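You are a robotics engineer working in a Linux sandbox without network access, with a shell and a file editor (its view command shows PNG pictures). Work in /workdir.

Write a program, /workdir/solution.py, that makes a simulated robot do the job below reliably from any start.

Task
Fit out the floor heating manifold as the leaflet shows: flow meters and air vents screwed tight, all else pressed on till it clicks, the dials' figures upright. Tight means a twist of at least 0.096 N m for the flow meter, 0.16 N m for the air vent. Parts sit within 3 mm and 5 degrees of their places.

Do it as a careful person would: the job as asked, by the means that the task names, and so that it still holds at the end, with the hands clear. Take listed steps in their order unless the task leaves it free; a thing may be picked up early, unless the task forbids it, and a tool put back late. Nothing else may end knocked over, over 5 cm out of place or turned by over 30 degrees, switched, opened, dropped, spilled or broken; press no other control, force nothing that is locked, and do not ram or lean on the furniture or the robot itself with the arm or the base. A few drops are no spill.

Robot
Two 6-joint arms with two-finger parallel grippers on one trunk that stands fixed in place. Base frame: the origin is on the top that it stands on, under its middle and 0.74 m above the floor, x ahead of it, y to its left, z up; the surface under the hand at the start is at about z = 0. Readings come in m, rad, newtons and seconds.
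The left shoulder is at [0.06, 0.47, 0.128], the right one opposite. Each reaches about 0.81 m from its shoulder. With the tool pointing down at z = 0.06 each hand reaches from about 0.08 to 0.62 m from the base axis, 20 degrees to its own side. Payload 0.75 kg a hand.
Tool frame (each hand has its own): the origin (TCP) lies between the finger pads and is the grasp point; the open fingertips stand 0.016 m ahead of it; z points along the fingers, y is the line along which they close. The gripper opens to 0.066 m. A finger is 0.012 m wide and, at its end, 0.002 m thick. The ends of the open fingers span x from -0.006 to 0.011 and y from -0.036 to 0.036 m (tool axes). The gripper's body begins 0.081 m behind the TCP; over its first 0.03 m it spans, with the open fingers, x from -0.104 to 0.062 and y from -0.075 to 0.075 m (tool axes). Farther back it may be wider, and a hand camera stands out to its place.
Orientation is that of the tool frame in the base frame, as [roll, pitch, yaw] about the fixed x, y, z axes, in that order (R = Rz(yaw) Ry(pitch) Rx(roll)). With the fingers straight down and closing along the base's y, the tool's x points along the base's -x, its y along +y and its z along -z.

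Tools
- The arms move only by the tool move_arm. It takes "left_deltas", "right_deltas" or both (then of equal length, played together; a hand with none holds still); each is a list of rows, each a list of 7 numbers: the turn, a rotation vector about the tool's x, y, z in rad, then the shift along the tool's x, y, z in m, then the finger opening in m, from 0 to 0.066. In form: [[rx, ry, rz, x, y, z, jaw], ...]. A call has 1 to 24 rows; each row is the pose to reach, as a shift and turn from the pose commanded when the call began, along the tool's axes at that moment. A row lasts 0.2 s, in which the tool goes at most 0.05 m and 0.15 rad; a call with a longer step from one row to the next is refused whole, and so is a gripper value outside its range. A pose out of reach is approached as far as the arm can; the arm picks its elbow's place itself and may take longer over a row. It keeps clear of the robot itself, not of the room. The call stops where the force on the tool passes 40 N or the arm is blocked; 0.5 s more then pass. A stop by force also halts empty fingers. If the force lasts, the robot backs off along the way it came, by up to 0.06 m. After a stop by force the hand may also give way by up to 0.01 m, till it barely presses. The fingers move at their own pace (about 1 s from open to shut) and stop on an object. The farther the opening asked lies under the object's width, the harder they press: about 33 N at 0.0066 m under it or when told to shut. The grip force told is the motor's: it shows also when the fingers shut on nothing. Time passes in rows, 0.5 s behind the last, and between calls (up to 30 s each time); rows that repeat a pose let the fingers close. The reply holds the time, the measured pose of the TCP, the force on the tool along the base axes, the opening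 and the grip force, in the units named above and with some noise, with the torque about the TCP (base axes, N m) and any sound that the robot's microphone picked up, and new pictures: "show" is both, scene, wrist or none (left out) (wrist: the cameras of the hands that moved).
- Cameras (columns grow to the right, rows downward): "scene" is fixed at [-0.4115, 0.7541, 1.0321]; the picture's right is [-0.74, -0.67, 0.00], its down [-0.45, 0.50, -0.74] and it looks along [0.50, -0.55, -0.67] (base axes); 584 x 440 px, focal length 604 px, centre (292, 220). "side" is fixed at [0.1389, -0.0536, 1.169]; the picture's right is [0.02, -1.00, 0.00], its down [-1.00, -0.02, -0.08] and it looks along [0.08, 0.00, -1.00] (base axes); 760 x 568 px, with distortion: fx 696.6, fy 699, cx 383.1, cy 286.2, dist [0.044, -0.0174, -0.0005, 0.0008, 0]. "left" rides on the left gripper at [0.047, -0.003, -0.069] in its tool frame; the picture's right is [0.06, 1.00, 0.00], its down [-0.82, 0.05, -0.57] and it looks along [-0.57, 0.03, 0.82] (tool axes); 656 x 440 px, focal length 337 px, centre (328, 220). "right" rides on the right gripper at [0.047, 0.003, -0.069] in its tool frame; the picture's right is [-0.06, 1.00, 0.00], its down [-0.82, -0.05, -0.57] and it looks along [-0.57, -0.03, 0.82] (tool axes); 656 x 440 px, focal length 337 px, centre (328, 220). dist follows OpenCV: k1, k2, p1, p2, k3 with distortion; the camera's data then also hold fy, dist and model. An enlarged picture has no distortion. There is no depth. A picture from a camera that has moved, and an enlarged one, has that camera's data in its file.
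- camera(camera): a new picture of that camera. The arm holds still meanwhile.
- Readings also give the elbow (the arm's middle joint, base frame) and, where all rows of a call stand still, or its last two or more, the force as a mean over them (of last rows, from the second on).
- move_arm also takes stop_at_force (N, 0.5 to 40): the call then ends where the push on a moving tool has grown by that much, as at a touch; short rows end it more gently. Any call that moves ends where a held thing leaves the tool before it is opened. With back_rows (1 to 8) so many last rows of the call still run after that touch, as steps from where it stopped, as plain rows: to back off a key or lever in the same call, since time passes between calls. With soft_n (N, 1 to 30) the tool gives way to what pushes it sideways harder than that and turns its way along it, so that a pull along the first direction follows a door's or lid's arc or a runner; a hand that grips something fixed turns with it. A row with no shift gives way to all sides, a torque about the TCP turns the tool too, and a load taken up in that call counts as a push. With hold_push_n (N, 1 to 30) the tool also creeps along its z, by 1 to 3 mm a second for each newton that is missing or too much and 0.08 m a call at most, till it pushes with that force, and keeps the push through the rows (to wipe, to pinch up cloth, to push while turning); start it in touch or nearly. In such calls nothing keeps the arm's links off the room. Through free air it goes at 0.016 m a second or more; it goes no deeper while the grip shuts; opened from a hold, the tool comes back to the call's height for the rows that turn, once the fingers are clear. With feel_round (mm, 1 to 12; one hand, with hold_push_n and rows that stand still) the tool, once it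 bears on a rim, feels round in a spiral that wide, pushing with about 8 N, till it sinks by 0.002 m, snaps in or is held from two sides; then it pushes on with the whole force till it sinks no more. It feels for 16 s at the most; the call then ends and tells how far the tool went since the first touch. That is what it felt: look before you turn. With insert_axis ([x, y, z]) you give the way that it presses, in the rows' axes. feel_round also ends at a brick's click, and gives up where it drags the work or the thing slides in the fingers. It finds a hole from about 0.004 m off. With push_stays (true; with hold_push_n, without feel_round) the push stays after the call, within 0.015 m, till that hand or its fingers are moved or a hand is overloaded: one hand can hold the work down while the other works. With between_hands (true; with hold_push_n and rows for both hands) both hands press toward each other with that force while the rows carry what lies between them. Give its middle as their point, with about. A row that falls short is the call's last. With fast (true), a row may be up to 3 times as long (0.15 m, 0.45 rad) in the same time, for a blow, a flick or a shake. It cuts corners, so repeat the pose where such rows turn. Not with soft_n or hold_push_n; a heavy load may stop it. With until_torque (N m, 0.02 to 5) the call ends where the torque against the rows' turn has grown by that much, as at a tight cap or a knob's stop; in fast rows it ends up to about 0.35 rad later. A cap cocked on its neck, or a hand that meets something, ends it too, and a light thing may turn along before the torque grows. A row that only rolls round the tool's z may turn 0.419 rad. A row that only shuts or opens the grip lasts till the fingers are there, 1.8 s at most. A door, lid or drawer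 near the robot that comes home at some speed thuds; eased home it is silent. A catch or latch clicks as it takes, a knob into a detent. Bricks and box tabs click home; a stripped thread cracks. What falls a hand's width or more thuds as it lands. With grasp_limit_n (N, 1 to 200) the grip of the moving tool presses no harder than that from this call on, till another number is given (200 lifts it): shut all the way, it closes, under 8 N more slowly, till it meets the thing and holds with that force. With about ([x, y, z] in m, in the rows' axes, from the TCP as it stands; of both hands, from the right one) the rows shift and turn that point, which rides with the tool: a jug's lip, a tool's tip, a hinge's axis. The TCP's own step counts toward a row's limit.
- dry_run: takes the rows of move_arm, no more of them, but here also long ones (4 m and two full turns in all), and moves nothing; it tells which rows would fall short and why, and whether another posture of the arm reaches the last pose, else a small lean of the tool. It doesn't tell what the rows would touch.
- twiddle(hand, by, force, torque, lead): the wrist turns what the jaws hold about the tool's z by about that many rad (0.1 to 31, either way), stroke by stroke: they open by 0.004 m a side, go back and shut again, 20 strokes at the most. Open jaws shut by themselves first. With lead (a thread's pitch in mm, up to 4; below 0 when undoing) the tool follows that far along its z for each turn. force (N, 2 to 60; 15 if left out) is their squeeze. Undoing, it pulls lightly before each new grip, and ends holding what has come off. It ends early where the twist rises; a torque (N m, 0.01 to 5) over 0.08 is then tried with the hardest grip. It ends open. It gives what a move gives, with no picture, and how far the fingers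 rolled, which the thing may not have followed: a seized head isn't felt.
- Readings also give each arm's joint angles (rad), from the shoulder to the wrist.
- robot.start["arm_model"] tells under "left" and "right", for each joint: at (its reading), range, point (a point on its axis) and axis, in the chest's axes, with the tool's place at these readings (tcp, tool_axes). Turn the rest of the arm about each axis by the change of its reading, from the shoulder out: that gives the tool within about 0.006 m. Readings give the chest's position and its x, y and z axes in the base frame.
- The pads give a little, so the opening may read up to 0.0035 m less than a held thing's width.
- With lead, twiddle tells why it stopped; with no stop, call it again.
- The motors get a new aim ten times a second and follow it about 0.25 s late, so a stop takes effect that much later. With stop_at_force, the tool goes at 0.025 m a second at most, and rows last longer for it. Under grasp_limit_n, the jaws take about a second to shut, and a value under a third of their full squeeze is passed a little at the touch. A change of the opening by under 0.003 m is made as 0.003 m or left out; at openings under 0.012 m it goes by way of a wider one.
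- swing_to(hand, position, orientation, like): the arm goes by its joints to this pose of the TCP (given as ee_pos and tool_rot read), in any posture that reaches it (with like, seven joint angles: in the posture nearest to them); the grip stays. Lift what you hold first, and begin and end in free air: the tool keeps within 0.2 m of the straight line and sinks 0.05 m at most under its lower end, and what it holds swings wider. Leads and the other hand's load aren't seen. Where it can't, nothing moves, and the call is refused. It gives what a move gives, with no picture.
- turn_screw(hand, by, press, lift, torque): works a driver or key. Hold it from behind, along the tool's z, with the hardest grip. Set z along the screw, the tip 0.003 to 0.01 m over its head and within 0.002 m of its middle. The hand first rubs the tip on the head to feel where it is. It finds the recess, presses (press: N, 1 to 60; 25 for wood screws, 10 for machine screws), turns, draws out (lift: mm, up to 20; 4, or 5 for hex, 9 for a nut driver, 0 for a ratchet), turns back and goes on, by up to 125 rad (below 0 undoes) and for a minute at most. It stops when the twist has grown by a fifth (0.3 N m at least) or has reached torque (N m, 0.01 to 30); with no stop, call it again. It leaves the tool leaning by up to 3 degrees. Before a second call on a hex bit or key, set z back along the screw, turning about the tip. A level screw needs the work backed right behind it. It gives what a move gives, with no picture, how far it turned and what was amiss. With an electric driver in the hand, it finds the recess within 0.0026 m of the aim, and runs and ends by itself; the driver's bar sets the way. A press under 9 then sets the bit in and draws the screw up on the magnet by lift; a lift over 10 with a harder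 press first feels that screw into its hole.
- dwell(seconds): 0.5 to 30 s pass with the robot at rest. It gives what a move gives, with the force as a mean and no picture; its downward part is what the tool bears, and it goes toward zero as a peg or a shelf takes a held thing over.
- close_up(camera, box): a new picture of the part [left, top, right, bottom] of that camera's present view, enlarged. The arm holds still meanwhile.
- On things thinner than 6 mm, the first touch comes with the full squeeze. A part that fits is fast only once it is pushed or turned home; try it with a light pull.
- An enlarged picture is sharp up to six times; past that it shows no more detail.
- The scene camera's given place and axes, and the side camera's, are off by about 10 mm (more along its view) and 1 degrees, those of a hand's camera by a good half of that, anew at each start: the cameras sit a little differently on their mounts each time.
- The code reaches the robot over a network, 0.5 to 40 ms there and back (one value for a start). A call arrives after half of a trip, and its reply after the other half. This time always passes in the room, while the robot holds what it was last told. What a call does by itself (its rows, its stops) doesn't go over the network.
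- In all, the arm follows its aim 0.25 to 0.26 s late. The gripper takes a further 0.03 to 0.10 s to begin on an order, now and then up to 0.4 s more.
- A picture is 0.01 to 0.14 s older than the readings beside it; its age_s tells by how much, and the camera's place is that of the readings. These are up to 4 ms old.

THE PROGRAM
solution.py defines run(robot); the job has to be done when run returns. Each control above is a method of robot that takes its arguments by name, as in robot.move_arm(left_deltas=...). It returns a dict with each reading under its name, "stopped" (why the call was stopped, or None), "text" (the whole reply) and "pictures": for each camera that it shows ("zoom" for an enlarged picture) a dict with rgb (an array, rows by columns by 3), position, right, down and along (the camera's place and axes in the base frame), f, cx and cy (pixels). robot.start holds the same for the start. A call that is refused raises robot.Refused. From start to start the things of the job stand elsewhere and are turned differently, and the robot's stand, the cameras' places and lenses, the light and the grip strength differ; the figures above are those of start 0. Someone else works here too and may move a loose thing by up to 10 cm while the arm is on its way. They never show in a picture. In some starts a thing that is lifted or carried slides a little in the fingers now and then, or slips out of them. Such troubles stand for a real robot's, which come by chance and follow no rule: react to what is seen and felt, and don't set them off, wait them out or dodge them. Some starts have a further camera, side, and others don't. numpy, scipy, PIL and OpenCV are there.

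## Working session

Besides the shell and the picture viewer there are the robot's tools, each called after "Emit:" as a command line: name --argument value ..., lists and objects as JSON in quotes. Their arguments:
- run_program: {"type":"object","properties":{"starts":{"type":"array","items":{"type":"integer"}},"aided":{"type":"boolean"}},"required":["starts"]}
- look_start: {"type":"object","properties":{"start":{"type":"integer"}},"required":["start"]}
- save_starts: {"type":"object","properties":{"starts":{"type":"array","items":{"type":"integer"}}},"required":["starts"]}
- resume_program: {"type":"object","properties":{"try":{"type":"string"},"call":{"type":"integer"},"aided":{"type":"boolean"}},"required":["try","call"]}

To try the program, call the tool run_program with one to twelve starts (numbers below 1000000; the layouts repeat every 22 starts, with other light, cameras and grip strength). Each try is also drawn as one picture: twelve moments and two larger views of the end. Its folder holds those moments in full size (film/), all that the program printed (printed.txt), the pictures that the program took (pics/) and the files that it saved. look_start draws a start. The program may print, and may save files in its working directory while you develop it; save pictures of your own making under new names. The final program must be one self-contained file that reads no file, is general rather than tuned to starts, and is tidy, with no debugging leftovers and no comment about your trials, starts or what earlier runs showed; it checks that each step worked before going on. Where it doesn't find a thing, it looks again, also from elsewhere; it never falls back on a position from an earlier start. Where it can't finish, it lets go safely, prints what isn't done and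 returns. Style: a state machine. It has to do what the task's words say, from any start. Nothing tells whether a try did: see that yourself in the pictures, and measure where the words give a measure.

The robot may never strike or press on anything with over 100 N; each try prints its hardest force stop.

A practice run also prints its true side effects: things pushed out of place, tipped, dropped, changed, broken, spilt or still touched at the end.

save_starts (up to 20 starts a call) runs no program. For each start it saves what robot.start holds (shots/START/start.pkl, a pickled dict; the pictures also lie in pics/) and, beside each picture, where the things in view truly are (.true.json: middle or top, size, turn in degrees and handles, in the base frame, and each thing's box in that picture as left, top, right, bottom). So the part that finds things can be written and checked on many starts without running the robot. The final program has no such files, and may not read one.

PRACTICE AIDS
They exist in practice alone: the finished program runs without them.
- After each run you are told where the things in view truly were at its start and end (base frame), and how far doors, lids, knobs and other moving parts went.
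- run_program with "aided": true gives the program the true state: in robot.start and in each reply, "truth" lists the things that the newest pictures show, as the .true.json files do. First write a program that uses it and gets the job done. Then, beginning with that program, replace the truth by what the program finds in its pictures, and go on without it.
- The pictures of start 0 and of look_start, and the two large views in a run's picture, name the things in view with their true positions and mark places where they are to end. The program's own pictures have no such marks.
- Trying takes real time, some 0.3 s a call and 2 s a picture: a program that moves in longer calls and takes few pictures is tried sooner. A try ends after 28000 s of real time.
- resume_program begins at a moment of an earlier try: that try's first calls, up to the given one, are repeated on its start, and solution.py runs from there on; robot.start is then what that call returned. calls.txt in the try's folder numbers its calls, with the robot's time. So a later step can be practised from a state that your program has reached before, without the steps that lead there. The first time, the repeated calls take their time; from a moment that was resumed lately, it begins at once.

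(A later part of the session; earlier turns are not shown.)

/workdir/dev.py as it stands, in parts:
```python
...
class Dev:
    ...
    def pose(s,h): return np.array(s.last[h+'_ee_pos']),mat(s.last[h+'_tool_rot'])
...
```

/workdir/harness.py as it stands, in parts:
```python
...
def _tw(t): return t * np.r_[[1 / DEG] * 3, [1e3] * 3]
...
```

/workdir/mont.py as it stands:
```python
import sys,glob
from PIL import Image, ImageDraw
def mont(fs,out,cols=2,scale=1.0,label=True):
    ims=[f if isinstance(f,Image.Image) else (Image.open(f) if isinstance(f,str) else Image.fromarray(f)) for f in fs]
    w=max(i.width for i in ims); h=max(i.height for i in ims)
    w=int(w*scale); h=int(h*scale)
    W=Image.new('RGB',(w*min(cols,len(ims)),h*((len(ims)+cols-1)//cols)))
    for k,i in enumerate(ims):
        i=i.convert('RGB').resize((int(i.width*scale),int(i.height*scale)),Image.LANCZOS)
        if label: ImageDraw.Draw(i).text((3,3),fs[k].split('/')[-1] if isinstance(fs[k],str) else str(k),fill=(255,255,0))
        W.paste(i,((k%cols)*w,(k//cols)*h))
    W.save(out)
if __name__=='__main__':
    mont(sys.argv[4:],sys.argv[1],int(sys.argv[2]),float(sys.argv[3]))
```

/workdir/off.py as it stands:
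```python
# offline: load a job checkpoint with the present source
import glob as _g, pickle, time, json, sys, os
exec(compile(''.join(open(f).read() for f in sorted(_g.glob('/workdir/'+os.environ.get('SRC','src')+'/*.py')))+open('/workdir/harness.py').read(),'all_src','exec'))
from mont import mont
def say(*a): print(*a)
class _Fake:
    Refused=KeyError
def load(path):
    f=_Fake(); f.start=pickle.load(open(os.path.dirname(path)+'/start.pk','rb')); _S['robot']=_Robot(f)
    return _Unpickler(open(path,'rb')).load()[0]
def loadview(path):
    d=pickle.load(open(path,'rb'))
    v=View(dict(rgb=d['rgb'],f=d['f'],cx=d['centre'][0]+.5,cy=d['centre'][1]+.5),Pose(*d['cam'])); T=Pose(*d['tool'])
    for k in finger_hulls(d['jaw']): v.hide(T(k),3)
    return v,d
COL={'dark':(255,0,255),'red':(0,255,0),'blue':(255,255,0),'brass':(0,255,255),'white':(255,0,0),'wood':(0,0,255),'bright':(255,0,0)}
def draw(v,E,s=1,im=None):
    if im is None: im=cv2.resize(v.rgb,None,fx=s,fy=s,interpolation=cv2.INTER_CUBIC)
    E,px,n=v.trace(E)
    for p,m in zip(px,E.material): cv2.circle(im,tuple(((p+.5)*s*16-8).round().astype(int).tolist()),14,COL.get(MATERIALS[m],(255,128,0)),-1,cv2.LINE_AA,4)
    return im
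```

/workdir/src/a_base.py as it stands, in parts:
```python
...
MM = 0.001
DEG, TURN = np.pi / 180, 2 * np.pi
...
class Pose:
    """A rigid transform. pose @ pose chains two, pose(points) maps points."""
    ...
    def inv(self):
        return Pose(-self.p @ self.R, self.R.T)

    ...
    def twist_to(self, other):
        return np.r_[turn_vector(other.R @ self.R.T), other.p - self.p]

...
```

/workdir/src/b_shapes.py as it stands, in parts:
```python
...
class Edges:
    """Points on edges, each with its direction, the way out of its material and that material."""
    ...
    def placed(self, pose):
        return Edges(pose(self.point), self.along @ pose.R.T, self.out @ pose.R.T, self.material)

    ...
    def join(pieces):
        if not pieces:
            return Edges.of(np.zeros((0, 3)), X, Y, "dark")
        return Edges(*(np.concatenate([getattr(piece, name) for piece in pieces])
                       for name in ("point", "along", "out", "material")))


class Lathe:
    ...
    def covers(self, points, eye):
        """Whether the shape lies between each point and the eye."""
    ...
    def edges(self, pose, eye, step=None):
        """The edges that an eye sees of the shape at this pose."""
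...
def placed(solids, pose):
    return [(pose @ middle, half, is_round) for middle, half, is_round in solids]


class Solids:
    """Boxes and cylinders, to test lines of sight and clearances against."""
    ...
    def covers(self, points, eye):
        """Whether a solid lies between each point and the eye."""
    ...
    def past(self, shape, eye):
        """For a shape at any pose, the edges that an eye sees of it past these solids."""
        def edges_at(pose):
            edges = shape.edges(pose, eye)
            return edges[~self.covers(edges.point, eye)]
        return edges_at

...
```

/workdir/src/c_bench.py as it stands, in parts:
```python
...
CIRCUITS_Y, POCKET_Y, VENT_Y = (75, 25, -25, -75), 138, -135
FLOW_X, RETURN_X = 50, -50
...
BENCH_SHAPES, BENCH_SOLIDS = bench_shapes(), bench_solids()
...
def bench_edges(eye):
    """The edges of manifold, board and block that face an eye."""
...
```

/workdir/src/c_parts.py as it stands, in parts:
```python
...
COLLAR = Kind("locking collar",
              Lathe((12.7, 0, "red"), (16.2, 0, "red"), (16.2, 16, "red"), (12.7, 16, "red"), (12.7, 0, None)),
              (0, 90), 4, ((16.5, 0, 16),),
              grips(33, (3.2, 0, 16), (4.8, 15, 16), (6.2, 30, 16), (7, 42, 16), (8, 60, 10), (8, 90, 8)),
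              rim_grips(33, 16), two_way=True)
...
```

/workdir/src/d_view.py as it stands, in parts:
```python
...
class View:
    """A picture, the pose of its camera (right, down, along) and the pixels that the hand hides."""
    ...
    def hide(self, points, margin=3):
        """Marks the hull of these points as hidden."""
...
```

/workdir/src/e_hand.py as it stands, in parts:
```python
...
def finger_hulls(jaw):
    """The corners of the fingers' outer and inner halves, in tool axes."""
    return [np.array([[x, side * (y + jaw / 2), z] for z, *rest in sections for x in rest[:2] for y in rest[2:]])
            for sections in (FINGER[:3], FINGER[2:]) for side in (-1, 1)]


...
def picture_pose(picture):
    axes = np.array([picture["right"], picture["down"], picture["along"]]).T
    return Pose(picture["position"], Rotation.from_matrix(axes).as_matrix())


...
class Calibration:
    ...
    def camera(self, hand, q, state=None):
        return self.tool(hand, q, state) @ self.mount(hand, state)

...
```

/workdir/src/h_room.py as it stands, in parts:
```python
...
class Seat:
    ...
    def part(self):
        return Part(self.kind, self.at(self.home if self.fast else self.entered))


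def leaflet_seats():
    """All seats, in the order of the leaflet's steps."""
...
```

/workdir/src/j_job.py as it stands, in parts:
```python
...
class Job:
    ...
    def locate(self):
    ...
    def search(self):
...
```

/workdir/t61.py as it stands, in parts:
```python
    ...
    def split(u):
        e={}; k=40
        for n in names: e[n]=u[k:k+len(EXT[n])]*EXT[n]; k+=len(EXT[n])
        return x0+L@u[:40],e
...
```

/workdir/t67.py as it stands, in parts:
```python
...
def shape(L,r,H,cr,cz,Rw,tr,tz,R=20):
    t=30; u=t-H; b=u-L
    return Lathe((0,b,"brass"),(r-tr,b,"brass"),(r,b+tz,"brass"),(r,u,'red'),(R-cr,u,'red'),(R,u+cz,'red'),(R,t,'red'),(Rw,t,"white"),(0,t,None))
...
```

```bash
cd /workdir; cat src/c_bench.py | head -40; cat > t_1000.py <<'E'
exec(open('off.py').read())
P='runs/038_start1000/pics/'
bench=Pose(np.array([0.415-FLOW_X*MM,-0.145-CIRCUITS_Y[2]*MM,0]))
seats=leaflet_seats()
for s in seats[:4]: s.filled=s.fast=s.done=True
seats[5].filled=seats[5].fast=seats[5].done=True
seat=seats[6]; seat.filled=seat.fast=True
ims=[]
for n in (547,550,553):
    j=json.load(open(P+'%d_right.json'%n)); j['rgb']=np.array(__import__('PIL.Image').Image.open(P+'%d_right.png'%n).convert('RGB'))
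    cam=bench.inv@picture_pose(j); v=View(j,cam)
    mount=Pose([0.047,0.003,-0.069],Rotation.from_matrix(np.array([[-0.06,1,0],[-0.82,-0.05,-0.57],[-0.57,-0.03,0.82]]).T).as_matrix())
    T=cam@mount.inv
    for k in finger_hulls(0.040): v.hide(T(k),8)
    sol=lambda wo: BENCH_SOLIDS+[x for s in seats if s.filled and s not in wo for x in s.part.solids]
    def edges_at(pose):
        local=pose.inv(v.camera.p)
        e=Edges.join([bench_edges(local),*(s.kind.shape.edges(s.part.pose,local,2.5*MM) for s in seats if s.done)])
        return e[~Solids(sol([])).covers(e.point,local)].placed(pose)
    piv=cam(0.2*Z); spread=np.diag([3*DEG]*3+[0.015]*3)
    f=max((v.locate(edges_at,Pose(np.array([x,y,0])*0.012),piv,spread,100,turns=(-.08,0,.08),scales=(.93,1,1.07),shrink=3) for x in (-1,0,1) for y in (-1,0,1)),key=lambda f:f.worth)
    v.camera=f.pose.inv@v.camera
    print(n,'anchor',round(f.share,2),f.count)
    ea=Solids(sol([seat])).past(COLLAR.shape,v.camera.p)
    sp=np.diag([2*DEG,2*DEG,0.01*DEG,0.6*MM,0.6*MM,3*MM])
    g=v.locate(ea,seat.part.pose,seat.part.pose.p,sp,16)
    print('  seated',round(g.share,2),g.count,_tw(seat.part.pose.twist_to(g.pose)))
    im=draw(v,edges_at(Pose()),1.0); ims.append(draw(v,ea(g.pose),1.0,im))
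mont(ims,'v/a.png',2,1.0)
E
python3 t_1000.py
```

```text
# ---------------------------------------------------------------- the manifold and its block
# In mm from the middle of the manifold's board at table height, x ahead and y to the left.

BOARD_TOP, BOARD_HALF = 17.4, (95, 195)
BLOCK_TOP, BLOCK_X, BLOCK_Y = 22.4, (-105, 155), (237.6, 354)
BLOCK_HOLES = [(-80 + 70 * i, y, radius) for y, radii in ((260, (8.5,) * 4), (332, (7.5, 7.5, 4.5, 4.5)))
               for i, radius in enumerate(radii)]
CIRCUITS_Y, POCKET_Y, VENT_Y = (75, 25, -25, -75), 138, -135
FLOW_X, RETURN_X = 50, -50
BARS = ((FLOW_X, 85.4, "red"), (RETURN_X, 70.4, "blue"))  # x, height of the middle, colour
PORT_TOP, VALVE_SHOULDER, VALVE_TOP = 112.4, 98, 108.4
POCKET_RISE, VENT_RISE = 35.8, 27  # over the middle of their bar


def socket(radius, bottom, top, bore, footed=False):
    foot = [(radius + 1, bottom, None)] * footed
    return Lathe(*foot, (radius, bottom, "brass"), (radius, top - 1, "brass"), (radius - 1, top, "brass"),
                 (bore + 1, top, "brass", "bright"), (bore, top - 1, "dark", "bright"), (bore, top - 9, None),
                 step=2.5 * MM)


def bench_shapes():
    port = socket(17, 101.6, PORT_TOP, 8.3, footed=True)
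    valve = Lathe((20, 86.1, None), (18.7, 86.1, "brass"), (18.7, VALVE_SHOULDER, "brass"),
                  (14.8, VALVE_SHOULDER, "brass"), (14.8, VALVE_TOP - 1.2, "brass"), (13.6, VALVE_TOP, "brass"),
                  (0, VALVE_TOP, None), step=2.5 * MM)
    shapes = [(shape, Pose([x * MM, y * MM, 0]))
              for y in CIRCUITS_Y for shape, x in ((port, FLOW_X), (valve, RETURN_X))]
    for x, level, colour in BARS:
        cap = Lathe((15.2, 171, colour), (15.2, 181.3, colour), (0, 181.3, None), step=2.5 * MM)
        shapes += [(socket(8.6, level + 18, level + POCKET_RISE, 4.4), Pose([x * MM, POCKET_Y * MM, 0])),
                   (socket(13.2, level + 17, level + VENT_RISE, 7.3), Pose([x * MM, VENT_Y * MM, 0])),
                   (cap, Pose([x * MM, 0, level * MM], turn(-X * np.pi / 2)))]
    for x, y, radius in BLOCK_HOLES:
        hole = Lathe((radius + 1, BLOCK_TOP, "wood"), (radius, BLOCK_TOP, "dark", "bright"),
                     (radius, BLOCK_TOP - 5, None), step=2.5 * MM)
        shapes.append((hole, Pose([x * MM, y * MM, 0])))
    return shapes
547 anchor 0.87 317
  seated 0.47 111 [-2.   0.5 -0.   1.3  1.3  9. ]
550 anchor 0.86 335
  seated 0.8 101 [-3.3  3.5 -0.  -0.7 -0.7 -0.3]
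553 anchor 0.87 281
  seated 0.74 101 [-2.6  3.   0.  -0.8 -0.6 -0. ]
```

View /workdir/v/a.png

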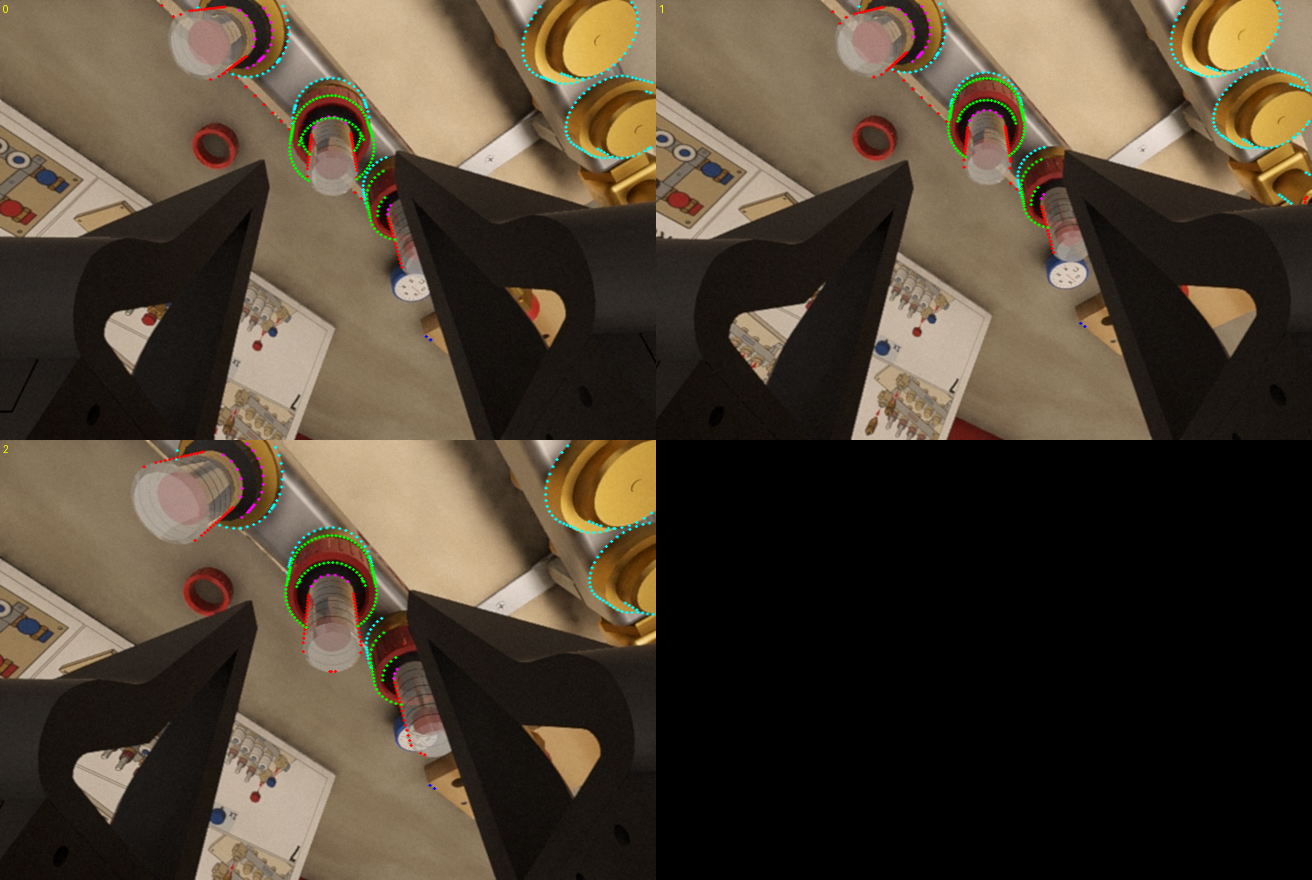

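```bash
cd /workdir; python3 - <<'E'
import re,glob,collections
import numpy as np
n=collections.Counter()
for f in sorted(glob.glob('runs/0[23]*/dev.txt')):
    if int(f.split('/')[1][:3])<28: continue
    for l in open(f):
        m=re.search(r'#(\d+)\s+seated (.*) (True|False) ([\d.]+) (\d+) \[(.*)\]',l)
        if m:
            t=np.array(m[6].split(),float); k=re.sub(r' (\d|on the.*)$','',m[2]); n[k]+=1
            screwed=k in('flow meter','air vent')
            if m[3]=='False' or float(m[4])<0.55 or (t[5]>2 and not screwed) or t[5]<-2.5 or t[5]>8: print(f.split('/')[1],l.strip())
print(n)
E
for s in 1001 1002 1003 1004 1005 1006 1007 1008 1009 1010 1011; do echo $s $(ls runs/038_start$s/pics/*.png | sort -V | tail -9 | awk -F/ '{print $4}'); done; ls runs/038_start1001/film
```

```text
028_start0 185 #136     seated air vent on the flow bar True 0.71 144 [-1.3  0.7  0.   0.5 -0.4 -2.7]
028_start2 245 #246     seated blue dial on the return bar True 0.93 176 [ 0.1 -0.6 -0.  -0.4 -1.4  2.2]
028_start4 141 #114     seated flow meter 2 True 0.52 120 [ 0.1 -4.2  0.  -5.7 -2.6  6. ]
028_start8 83 #62     seated flow meter 2 True 0.77 142 [-0.1  0.2  0.  -1.2 -1.8  9. ]
028_start8 89 #69     seated flow meter 2 True 0.76 143 [ 0.2  0.1 -0.  -0.8 -1.5  9.6]
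028_start8 116 #93     seated flow meter 2 True 0.77 144 [-0.2  0.1  0.  -0.4 -1.4  8.6]
028_start8 122 #100     seated flow meter 2 True 0.80 144 [-0.   0.  -0.  -0.  -1.5  8.4]
028_start8 129 #107     seated flow meter 2 True 0.79 142 [-0.7  0.1 -0.   0.1 -1.7  8.7]
032_start10 116 #70     seated flow meter 2 True 0.52 126 [-0.2 -1.1 -0.  -0.3 -0.   6.5]
032_start3 460 #314     seated air vent on the flow bar True 0.71 143 [-1.5  0.7 -0.   0.6 -0.5 -3.6]
032_start4 100 #56     seated flow meter 2 False 0.18 126 [-1.5 -1.8 -0.  -4.  -0.8 -1.5]
032_start4 103 #60     seated flow meter 2 False 0.19 122 [-4.2 -7.1 -0.1 -4.3  2.7 -1.1]
034_start0 1070 #785     seated air vent on the flow bar True 0.74 144 [-1.6  0.4  0.   0.8 -1.  -3.2]
034_start0 1219 #895     seated air vent on the return bar True 0.71 143 [-1.1  0.5 -0.  -0.5  0.3 -3. ]
034_start1 1125 #810     seated air vent on the flow bar False 0.26 146 [-2.5  0.7 -0.   2.3  1.9 -1.4]
034_start1 1127 #813     seated air vent on the flow bar False 0.34 141 [-5.4  4.4 -0.1  2.3  1.3  3. ]
034_start10 886 #653     seated air vent on the flow bar True 0.66 143 [-1.4  0.4  0.   0.3  0.  -3.2]
034_start11 919 #670     seated air vent on the flow bar True 0.73 144 [-1.2  0.2  0.   0.6 -0.  -2.7]
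034_start11 1255 #932     seated adapter ring 4 True 0.71 74 [ 1.6  1.1  0.   0.8 -0.3 -4.8]
034_start2 1077 #773     seated air vent on the flow bar True 0.64 143 [-1.1  1.7  0.  -0.1 -0.9 -3.4]
034_start2 1216 #879     seated air vent on the return bar True 0.80 144 [-1.4 -0.1 -0.   1.1  0.1 -3.8]
034_start3 1019 #757     seated air vent on the flow bar True 0.63 143 [-1.4  1.3 -0.   0.5 -0.5 -4.1]
034_start3 1130 #840     seated air vent on the return bar True 0.51 121 [-0.7 -2.9 -0.  -0.7  1.9  0.9]
034_start3 1200 #887     seated air vent on the return bar True 0.66 144 [-1.1  0.9  0.   0.4 -0.2 -3.3]
034_start3 1524 #1164     seated valve actuator 2 True 0.54 207 [ 0.   0.3  0.   0.2 -0.1  1.6]
034_start4 1398 #1046     seated adapter ring 1 True 0.75 72 [ 2.5 -1.4  0.  -0.4 -1.2 -5.1]
034_start5 388 #281     seated flow meter 3 True 0.48 138 [-0.1  0.8 -0.   0.4  0.3  6.4]
034_start5 978 #730     seated air vent on the flow bar True 0.66 143 [-1.3  0.3 -0.   0.5  0.1 -2.8]
034_start5 1757 #1391     seated blue dial on the return bar True 0.98 157 [ 0.   0.2 -0.  -0.  -0.1 -2.7]
034_start6 992 #716     seated air vent on the return bar True 0.69 142 [-1.1  1.   0.   0.4 -0.7 -2.6]
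034_start6 1139 #821     seated air vent on the flow bar True 0.71 144 [-1.   1.2 -0.   0.2 -0.7 -2.8]
034_start7 1170 #875     seated air vent on the flow bar True 0.69 143 [ 1.5  1.4  0.   0.1  1.1 -2.9]
034_start8 1106 #795     seated air vent on the return bar True 0.68 142 [-1.7  0.5 -0.   0.8 -0.8 -2.9]
034_start8 1285 #929     seated air vent on the flow bar True 0.71 144 [-1.5  1.1  0.   0.6 -1.1 -3.3]
035_start18 1290 #992     seated adapter ring 3 True 0.52 121 [-3.7  3.2 -0.   0.   0.3 -0.5]
036_start108 206 #145     seated flow meter 1 True 0.52 135 [ 0.1  0.9 -0.   0.4 -0.1  5.5]
036_start108 418 #292     seated flow meter 3 True 0.51 134 [-0.1  0.8 -0.   0.   0.2  5.8]
036_start111 381 #261     seated flow meter 1 True 0.52 129 [ 1.4  0.7  0.   0.7 -0.3  5.7]
036_start112 1690 #1255     seated valve actuator 2 True 0.53 251 [-0.3  0.   0.   0.2  0.1 -0.6]
037_start104 1044 #782     seated air vent on the flow bar True 0.52 149 [ 0.5 -0.4  0.  -1.3  1.   2.3]
037_start104 1301 #999     seated valve actuator 2 True 0.54 261 [0.1 0.3 0.  0.1 0.1 1. ]
037_start104 1340 #1033     seated valve actuator 3 True 0.51 263 [ 0.2  0.3  0.  -0.   0.1  0.7]
037_start104 1525 #1154     seated valve actuator 1 True 0.53 204 [-0.7  0.6 -0.   0.1 -0.2  0.6]
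037_start118 94 #63     seated flow meter 1 True 0.51 135 [-1.  -1.6 -0.   0.2  0.5  5.4]
037_start118 1204 #832     seated air vent on the return bar True 0.49 135 [0.4 0.4 0.  1.  0.5 1.9]
037_start119 83 #60     seated flow meter 1 True 0.48 133 [ 2.1  1.3 -0.   0.5 -0.2  5.5]
037_start119 570 #399     seated flow meter 4 False 0.45 135 [-1.4 -0.1 -0.  -0.2  0.1  5.8]
037_start120 202 #146     seated flow meter 2 True 0.54 135 [ 1.7 -1.  -0.   0.1 -0.6  5.3]
037_start120 1481 #1152     seated valve actuator 4 True 0.81 137 [ 0.2  0.5  0.   0.1  0.  -2.6]
Counter({'flow meter': 416, 'air vent': 195, 'locking collar': 190, 'adapter ring': 177, 'valve actuator': 176, 'red dial': 50, 'blue dial': 47})
1001 1205_right.png 1208_right.png 1216_right.png 1220_left.png 1223_left.png 1230_left.png 1233_left.png 1237_left.png 1259_left.png
1002 1321_left.png 1340_left.png 1343_left.png 1346_left.png 1349_left.png 1356_left.png 1359_left.png 1363_left.png 1377_left.png
1003 1339_left.png 1343_left.png 1350_left.png 1353_left.png 1356_left.png 1364_left.png 1367_left.png 1371_left.png 1385_left.png
1004 1265_left.png 1268_left.png 1275_left.png 1278_left.png 1281_left.png 1287_left.png 1290_left.png 1294_left.png 1310_left.png
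1005 1359_left.png 1379_left.png 1382_left.png 1385_left.png 1388_left.png 1397_left.png 1400_left.png 1405_left.png 1422_left.png
1006 1359_left.png 1373_left.png 1376_left.png 1379_left.png 1382_left.png 1389_left.png 1392_left.png 1396_left.png 1410_left.png
1007 1352_left.png 1372_left.png 1375_left.png 1378_left.png 1381_left.png 1387_left.png 1390_left.png 1393_left.png 1410_left.png
1008 1115_left.png 1133_left.png 1136_left.png 1139_left.png 1142_left.png 1149_left.png 1153_left.png 1156_left.png 1171_left.png
1009 1348_right.png 1351_right.png 1358_right.png 1364_left.png 1367_left.png 1373_left.png 1376_left.png 1381_left.png 1399_left.png
1010 1236_left.png 1254_left.png 1258_left.png 1261_left.png 1264_left.png 1271_left.png 1274_left.png 1279_left.png 1300_left.png
1011 1155_left.png 1171_left.png 1174_left.png 1177_left.png 1180_left.png 1186_left.png 1189_left.png 1195_left.png 1211_left.png
00_0s.png
01_62s.png
02_98s.png
03_158s.png
04_244s.png
05_375s.png
06_520s.png
07_716s.png
08_887s.png
09_1097s.png
10_1281s.png
11_1559s.png
```

```bash
cd /workdir; F=""; for s in 1001 1002 1003 1004 1005 1006 1007 1008 1009 1010 1011; do F="$F $(ls runs/038_start$s/pics/*.png | sort -V | tail -1)"; done; python3 mont.py v/a.png 3 0.8 $F; cat > t_end.py <<'E'
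import sys,glob
from PIL import Image, ImageDraw
from mont import mont
ims=[]
for d in sorted(glob.glob('runs/%s_start*'%sys.argv[1])):
    f=sorted(glob.glob(d+'/film/*.png'))[-1]; im=Image.open(f).convert('RGB'); w,h=im.size
    c=im.crop((int(w*.22),int(h*.25),int(w*.72),int(h*.8))).resize((int(w*.5*1.6),int(h*.55*1.6)),Image.LANCZOS); ImageDraw.Draw(c).text((20,3),d[-4:],fill=(255,255,0)); ims.append(c)
mont(ims,'v/b.png',4 if len(ims)>9 else 3,1.0,False)
E
python3 t_end.py 038
```

```text
(no output)
```

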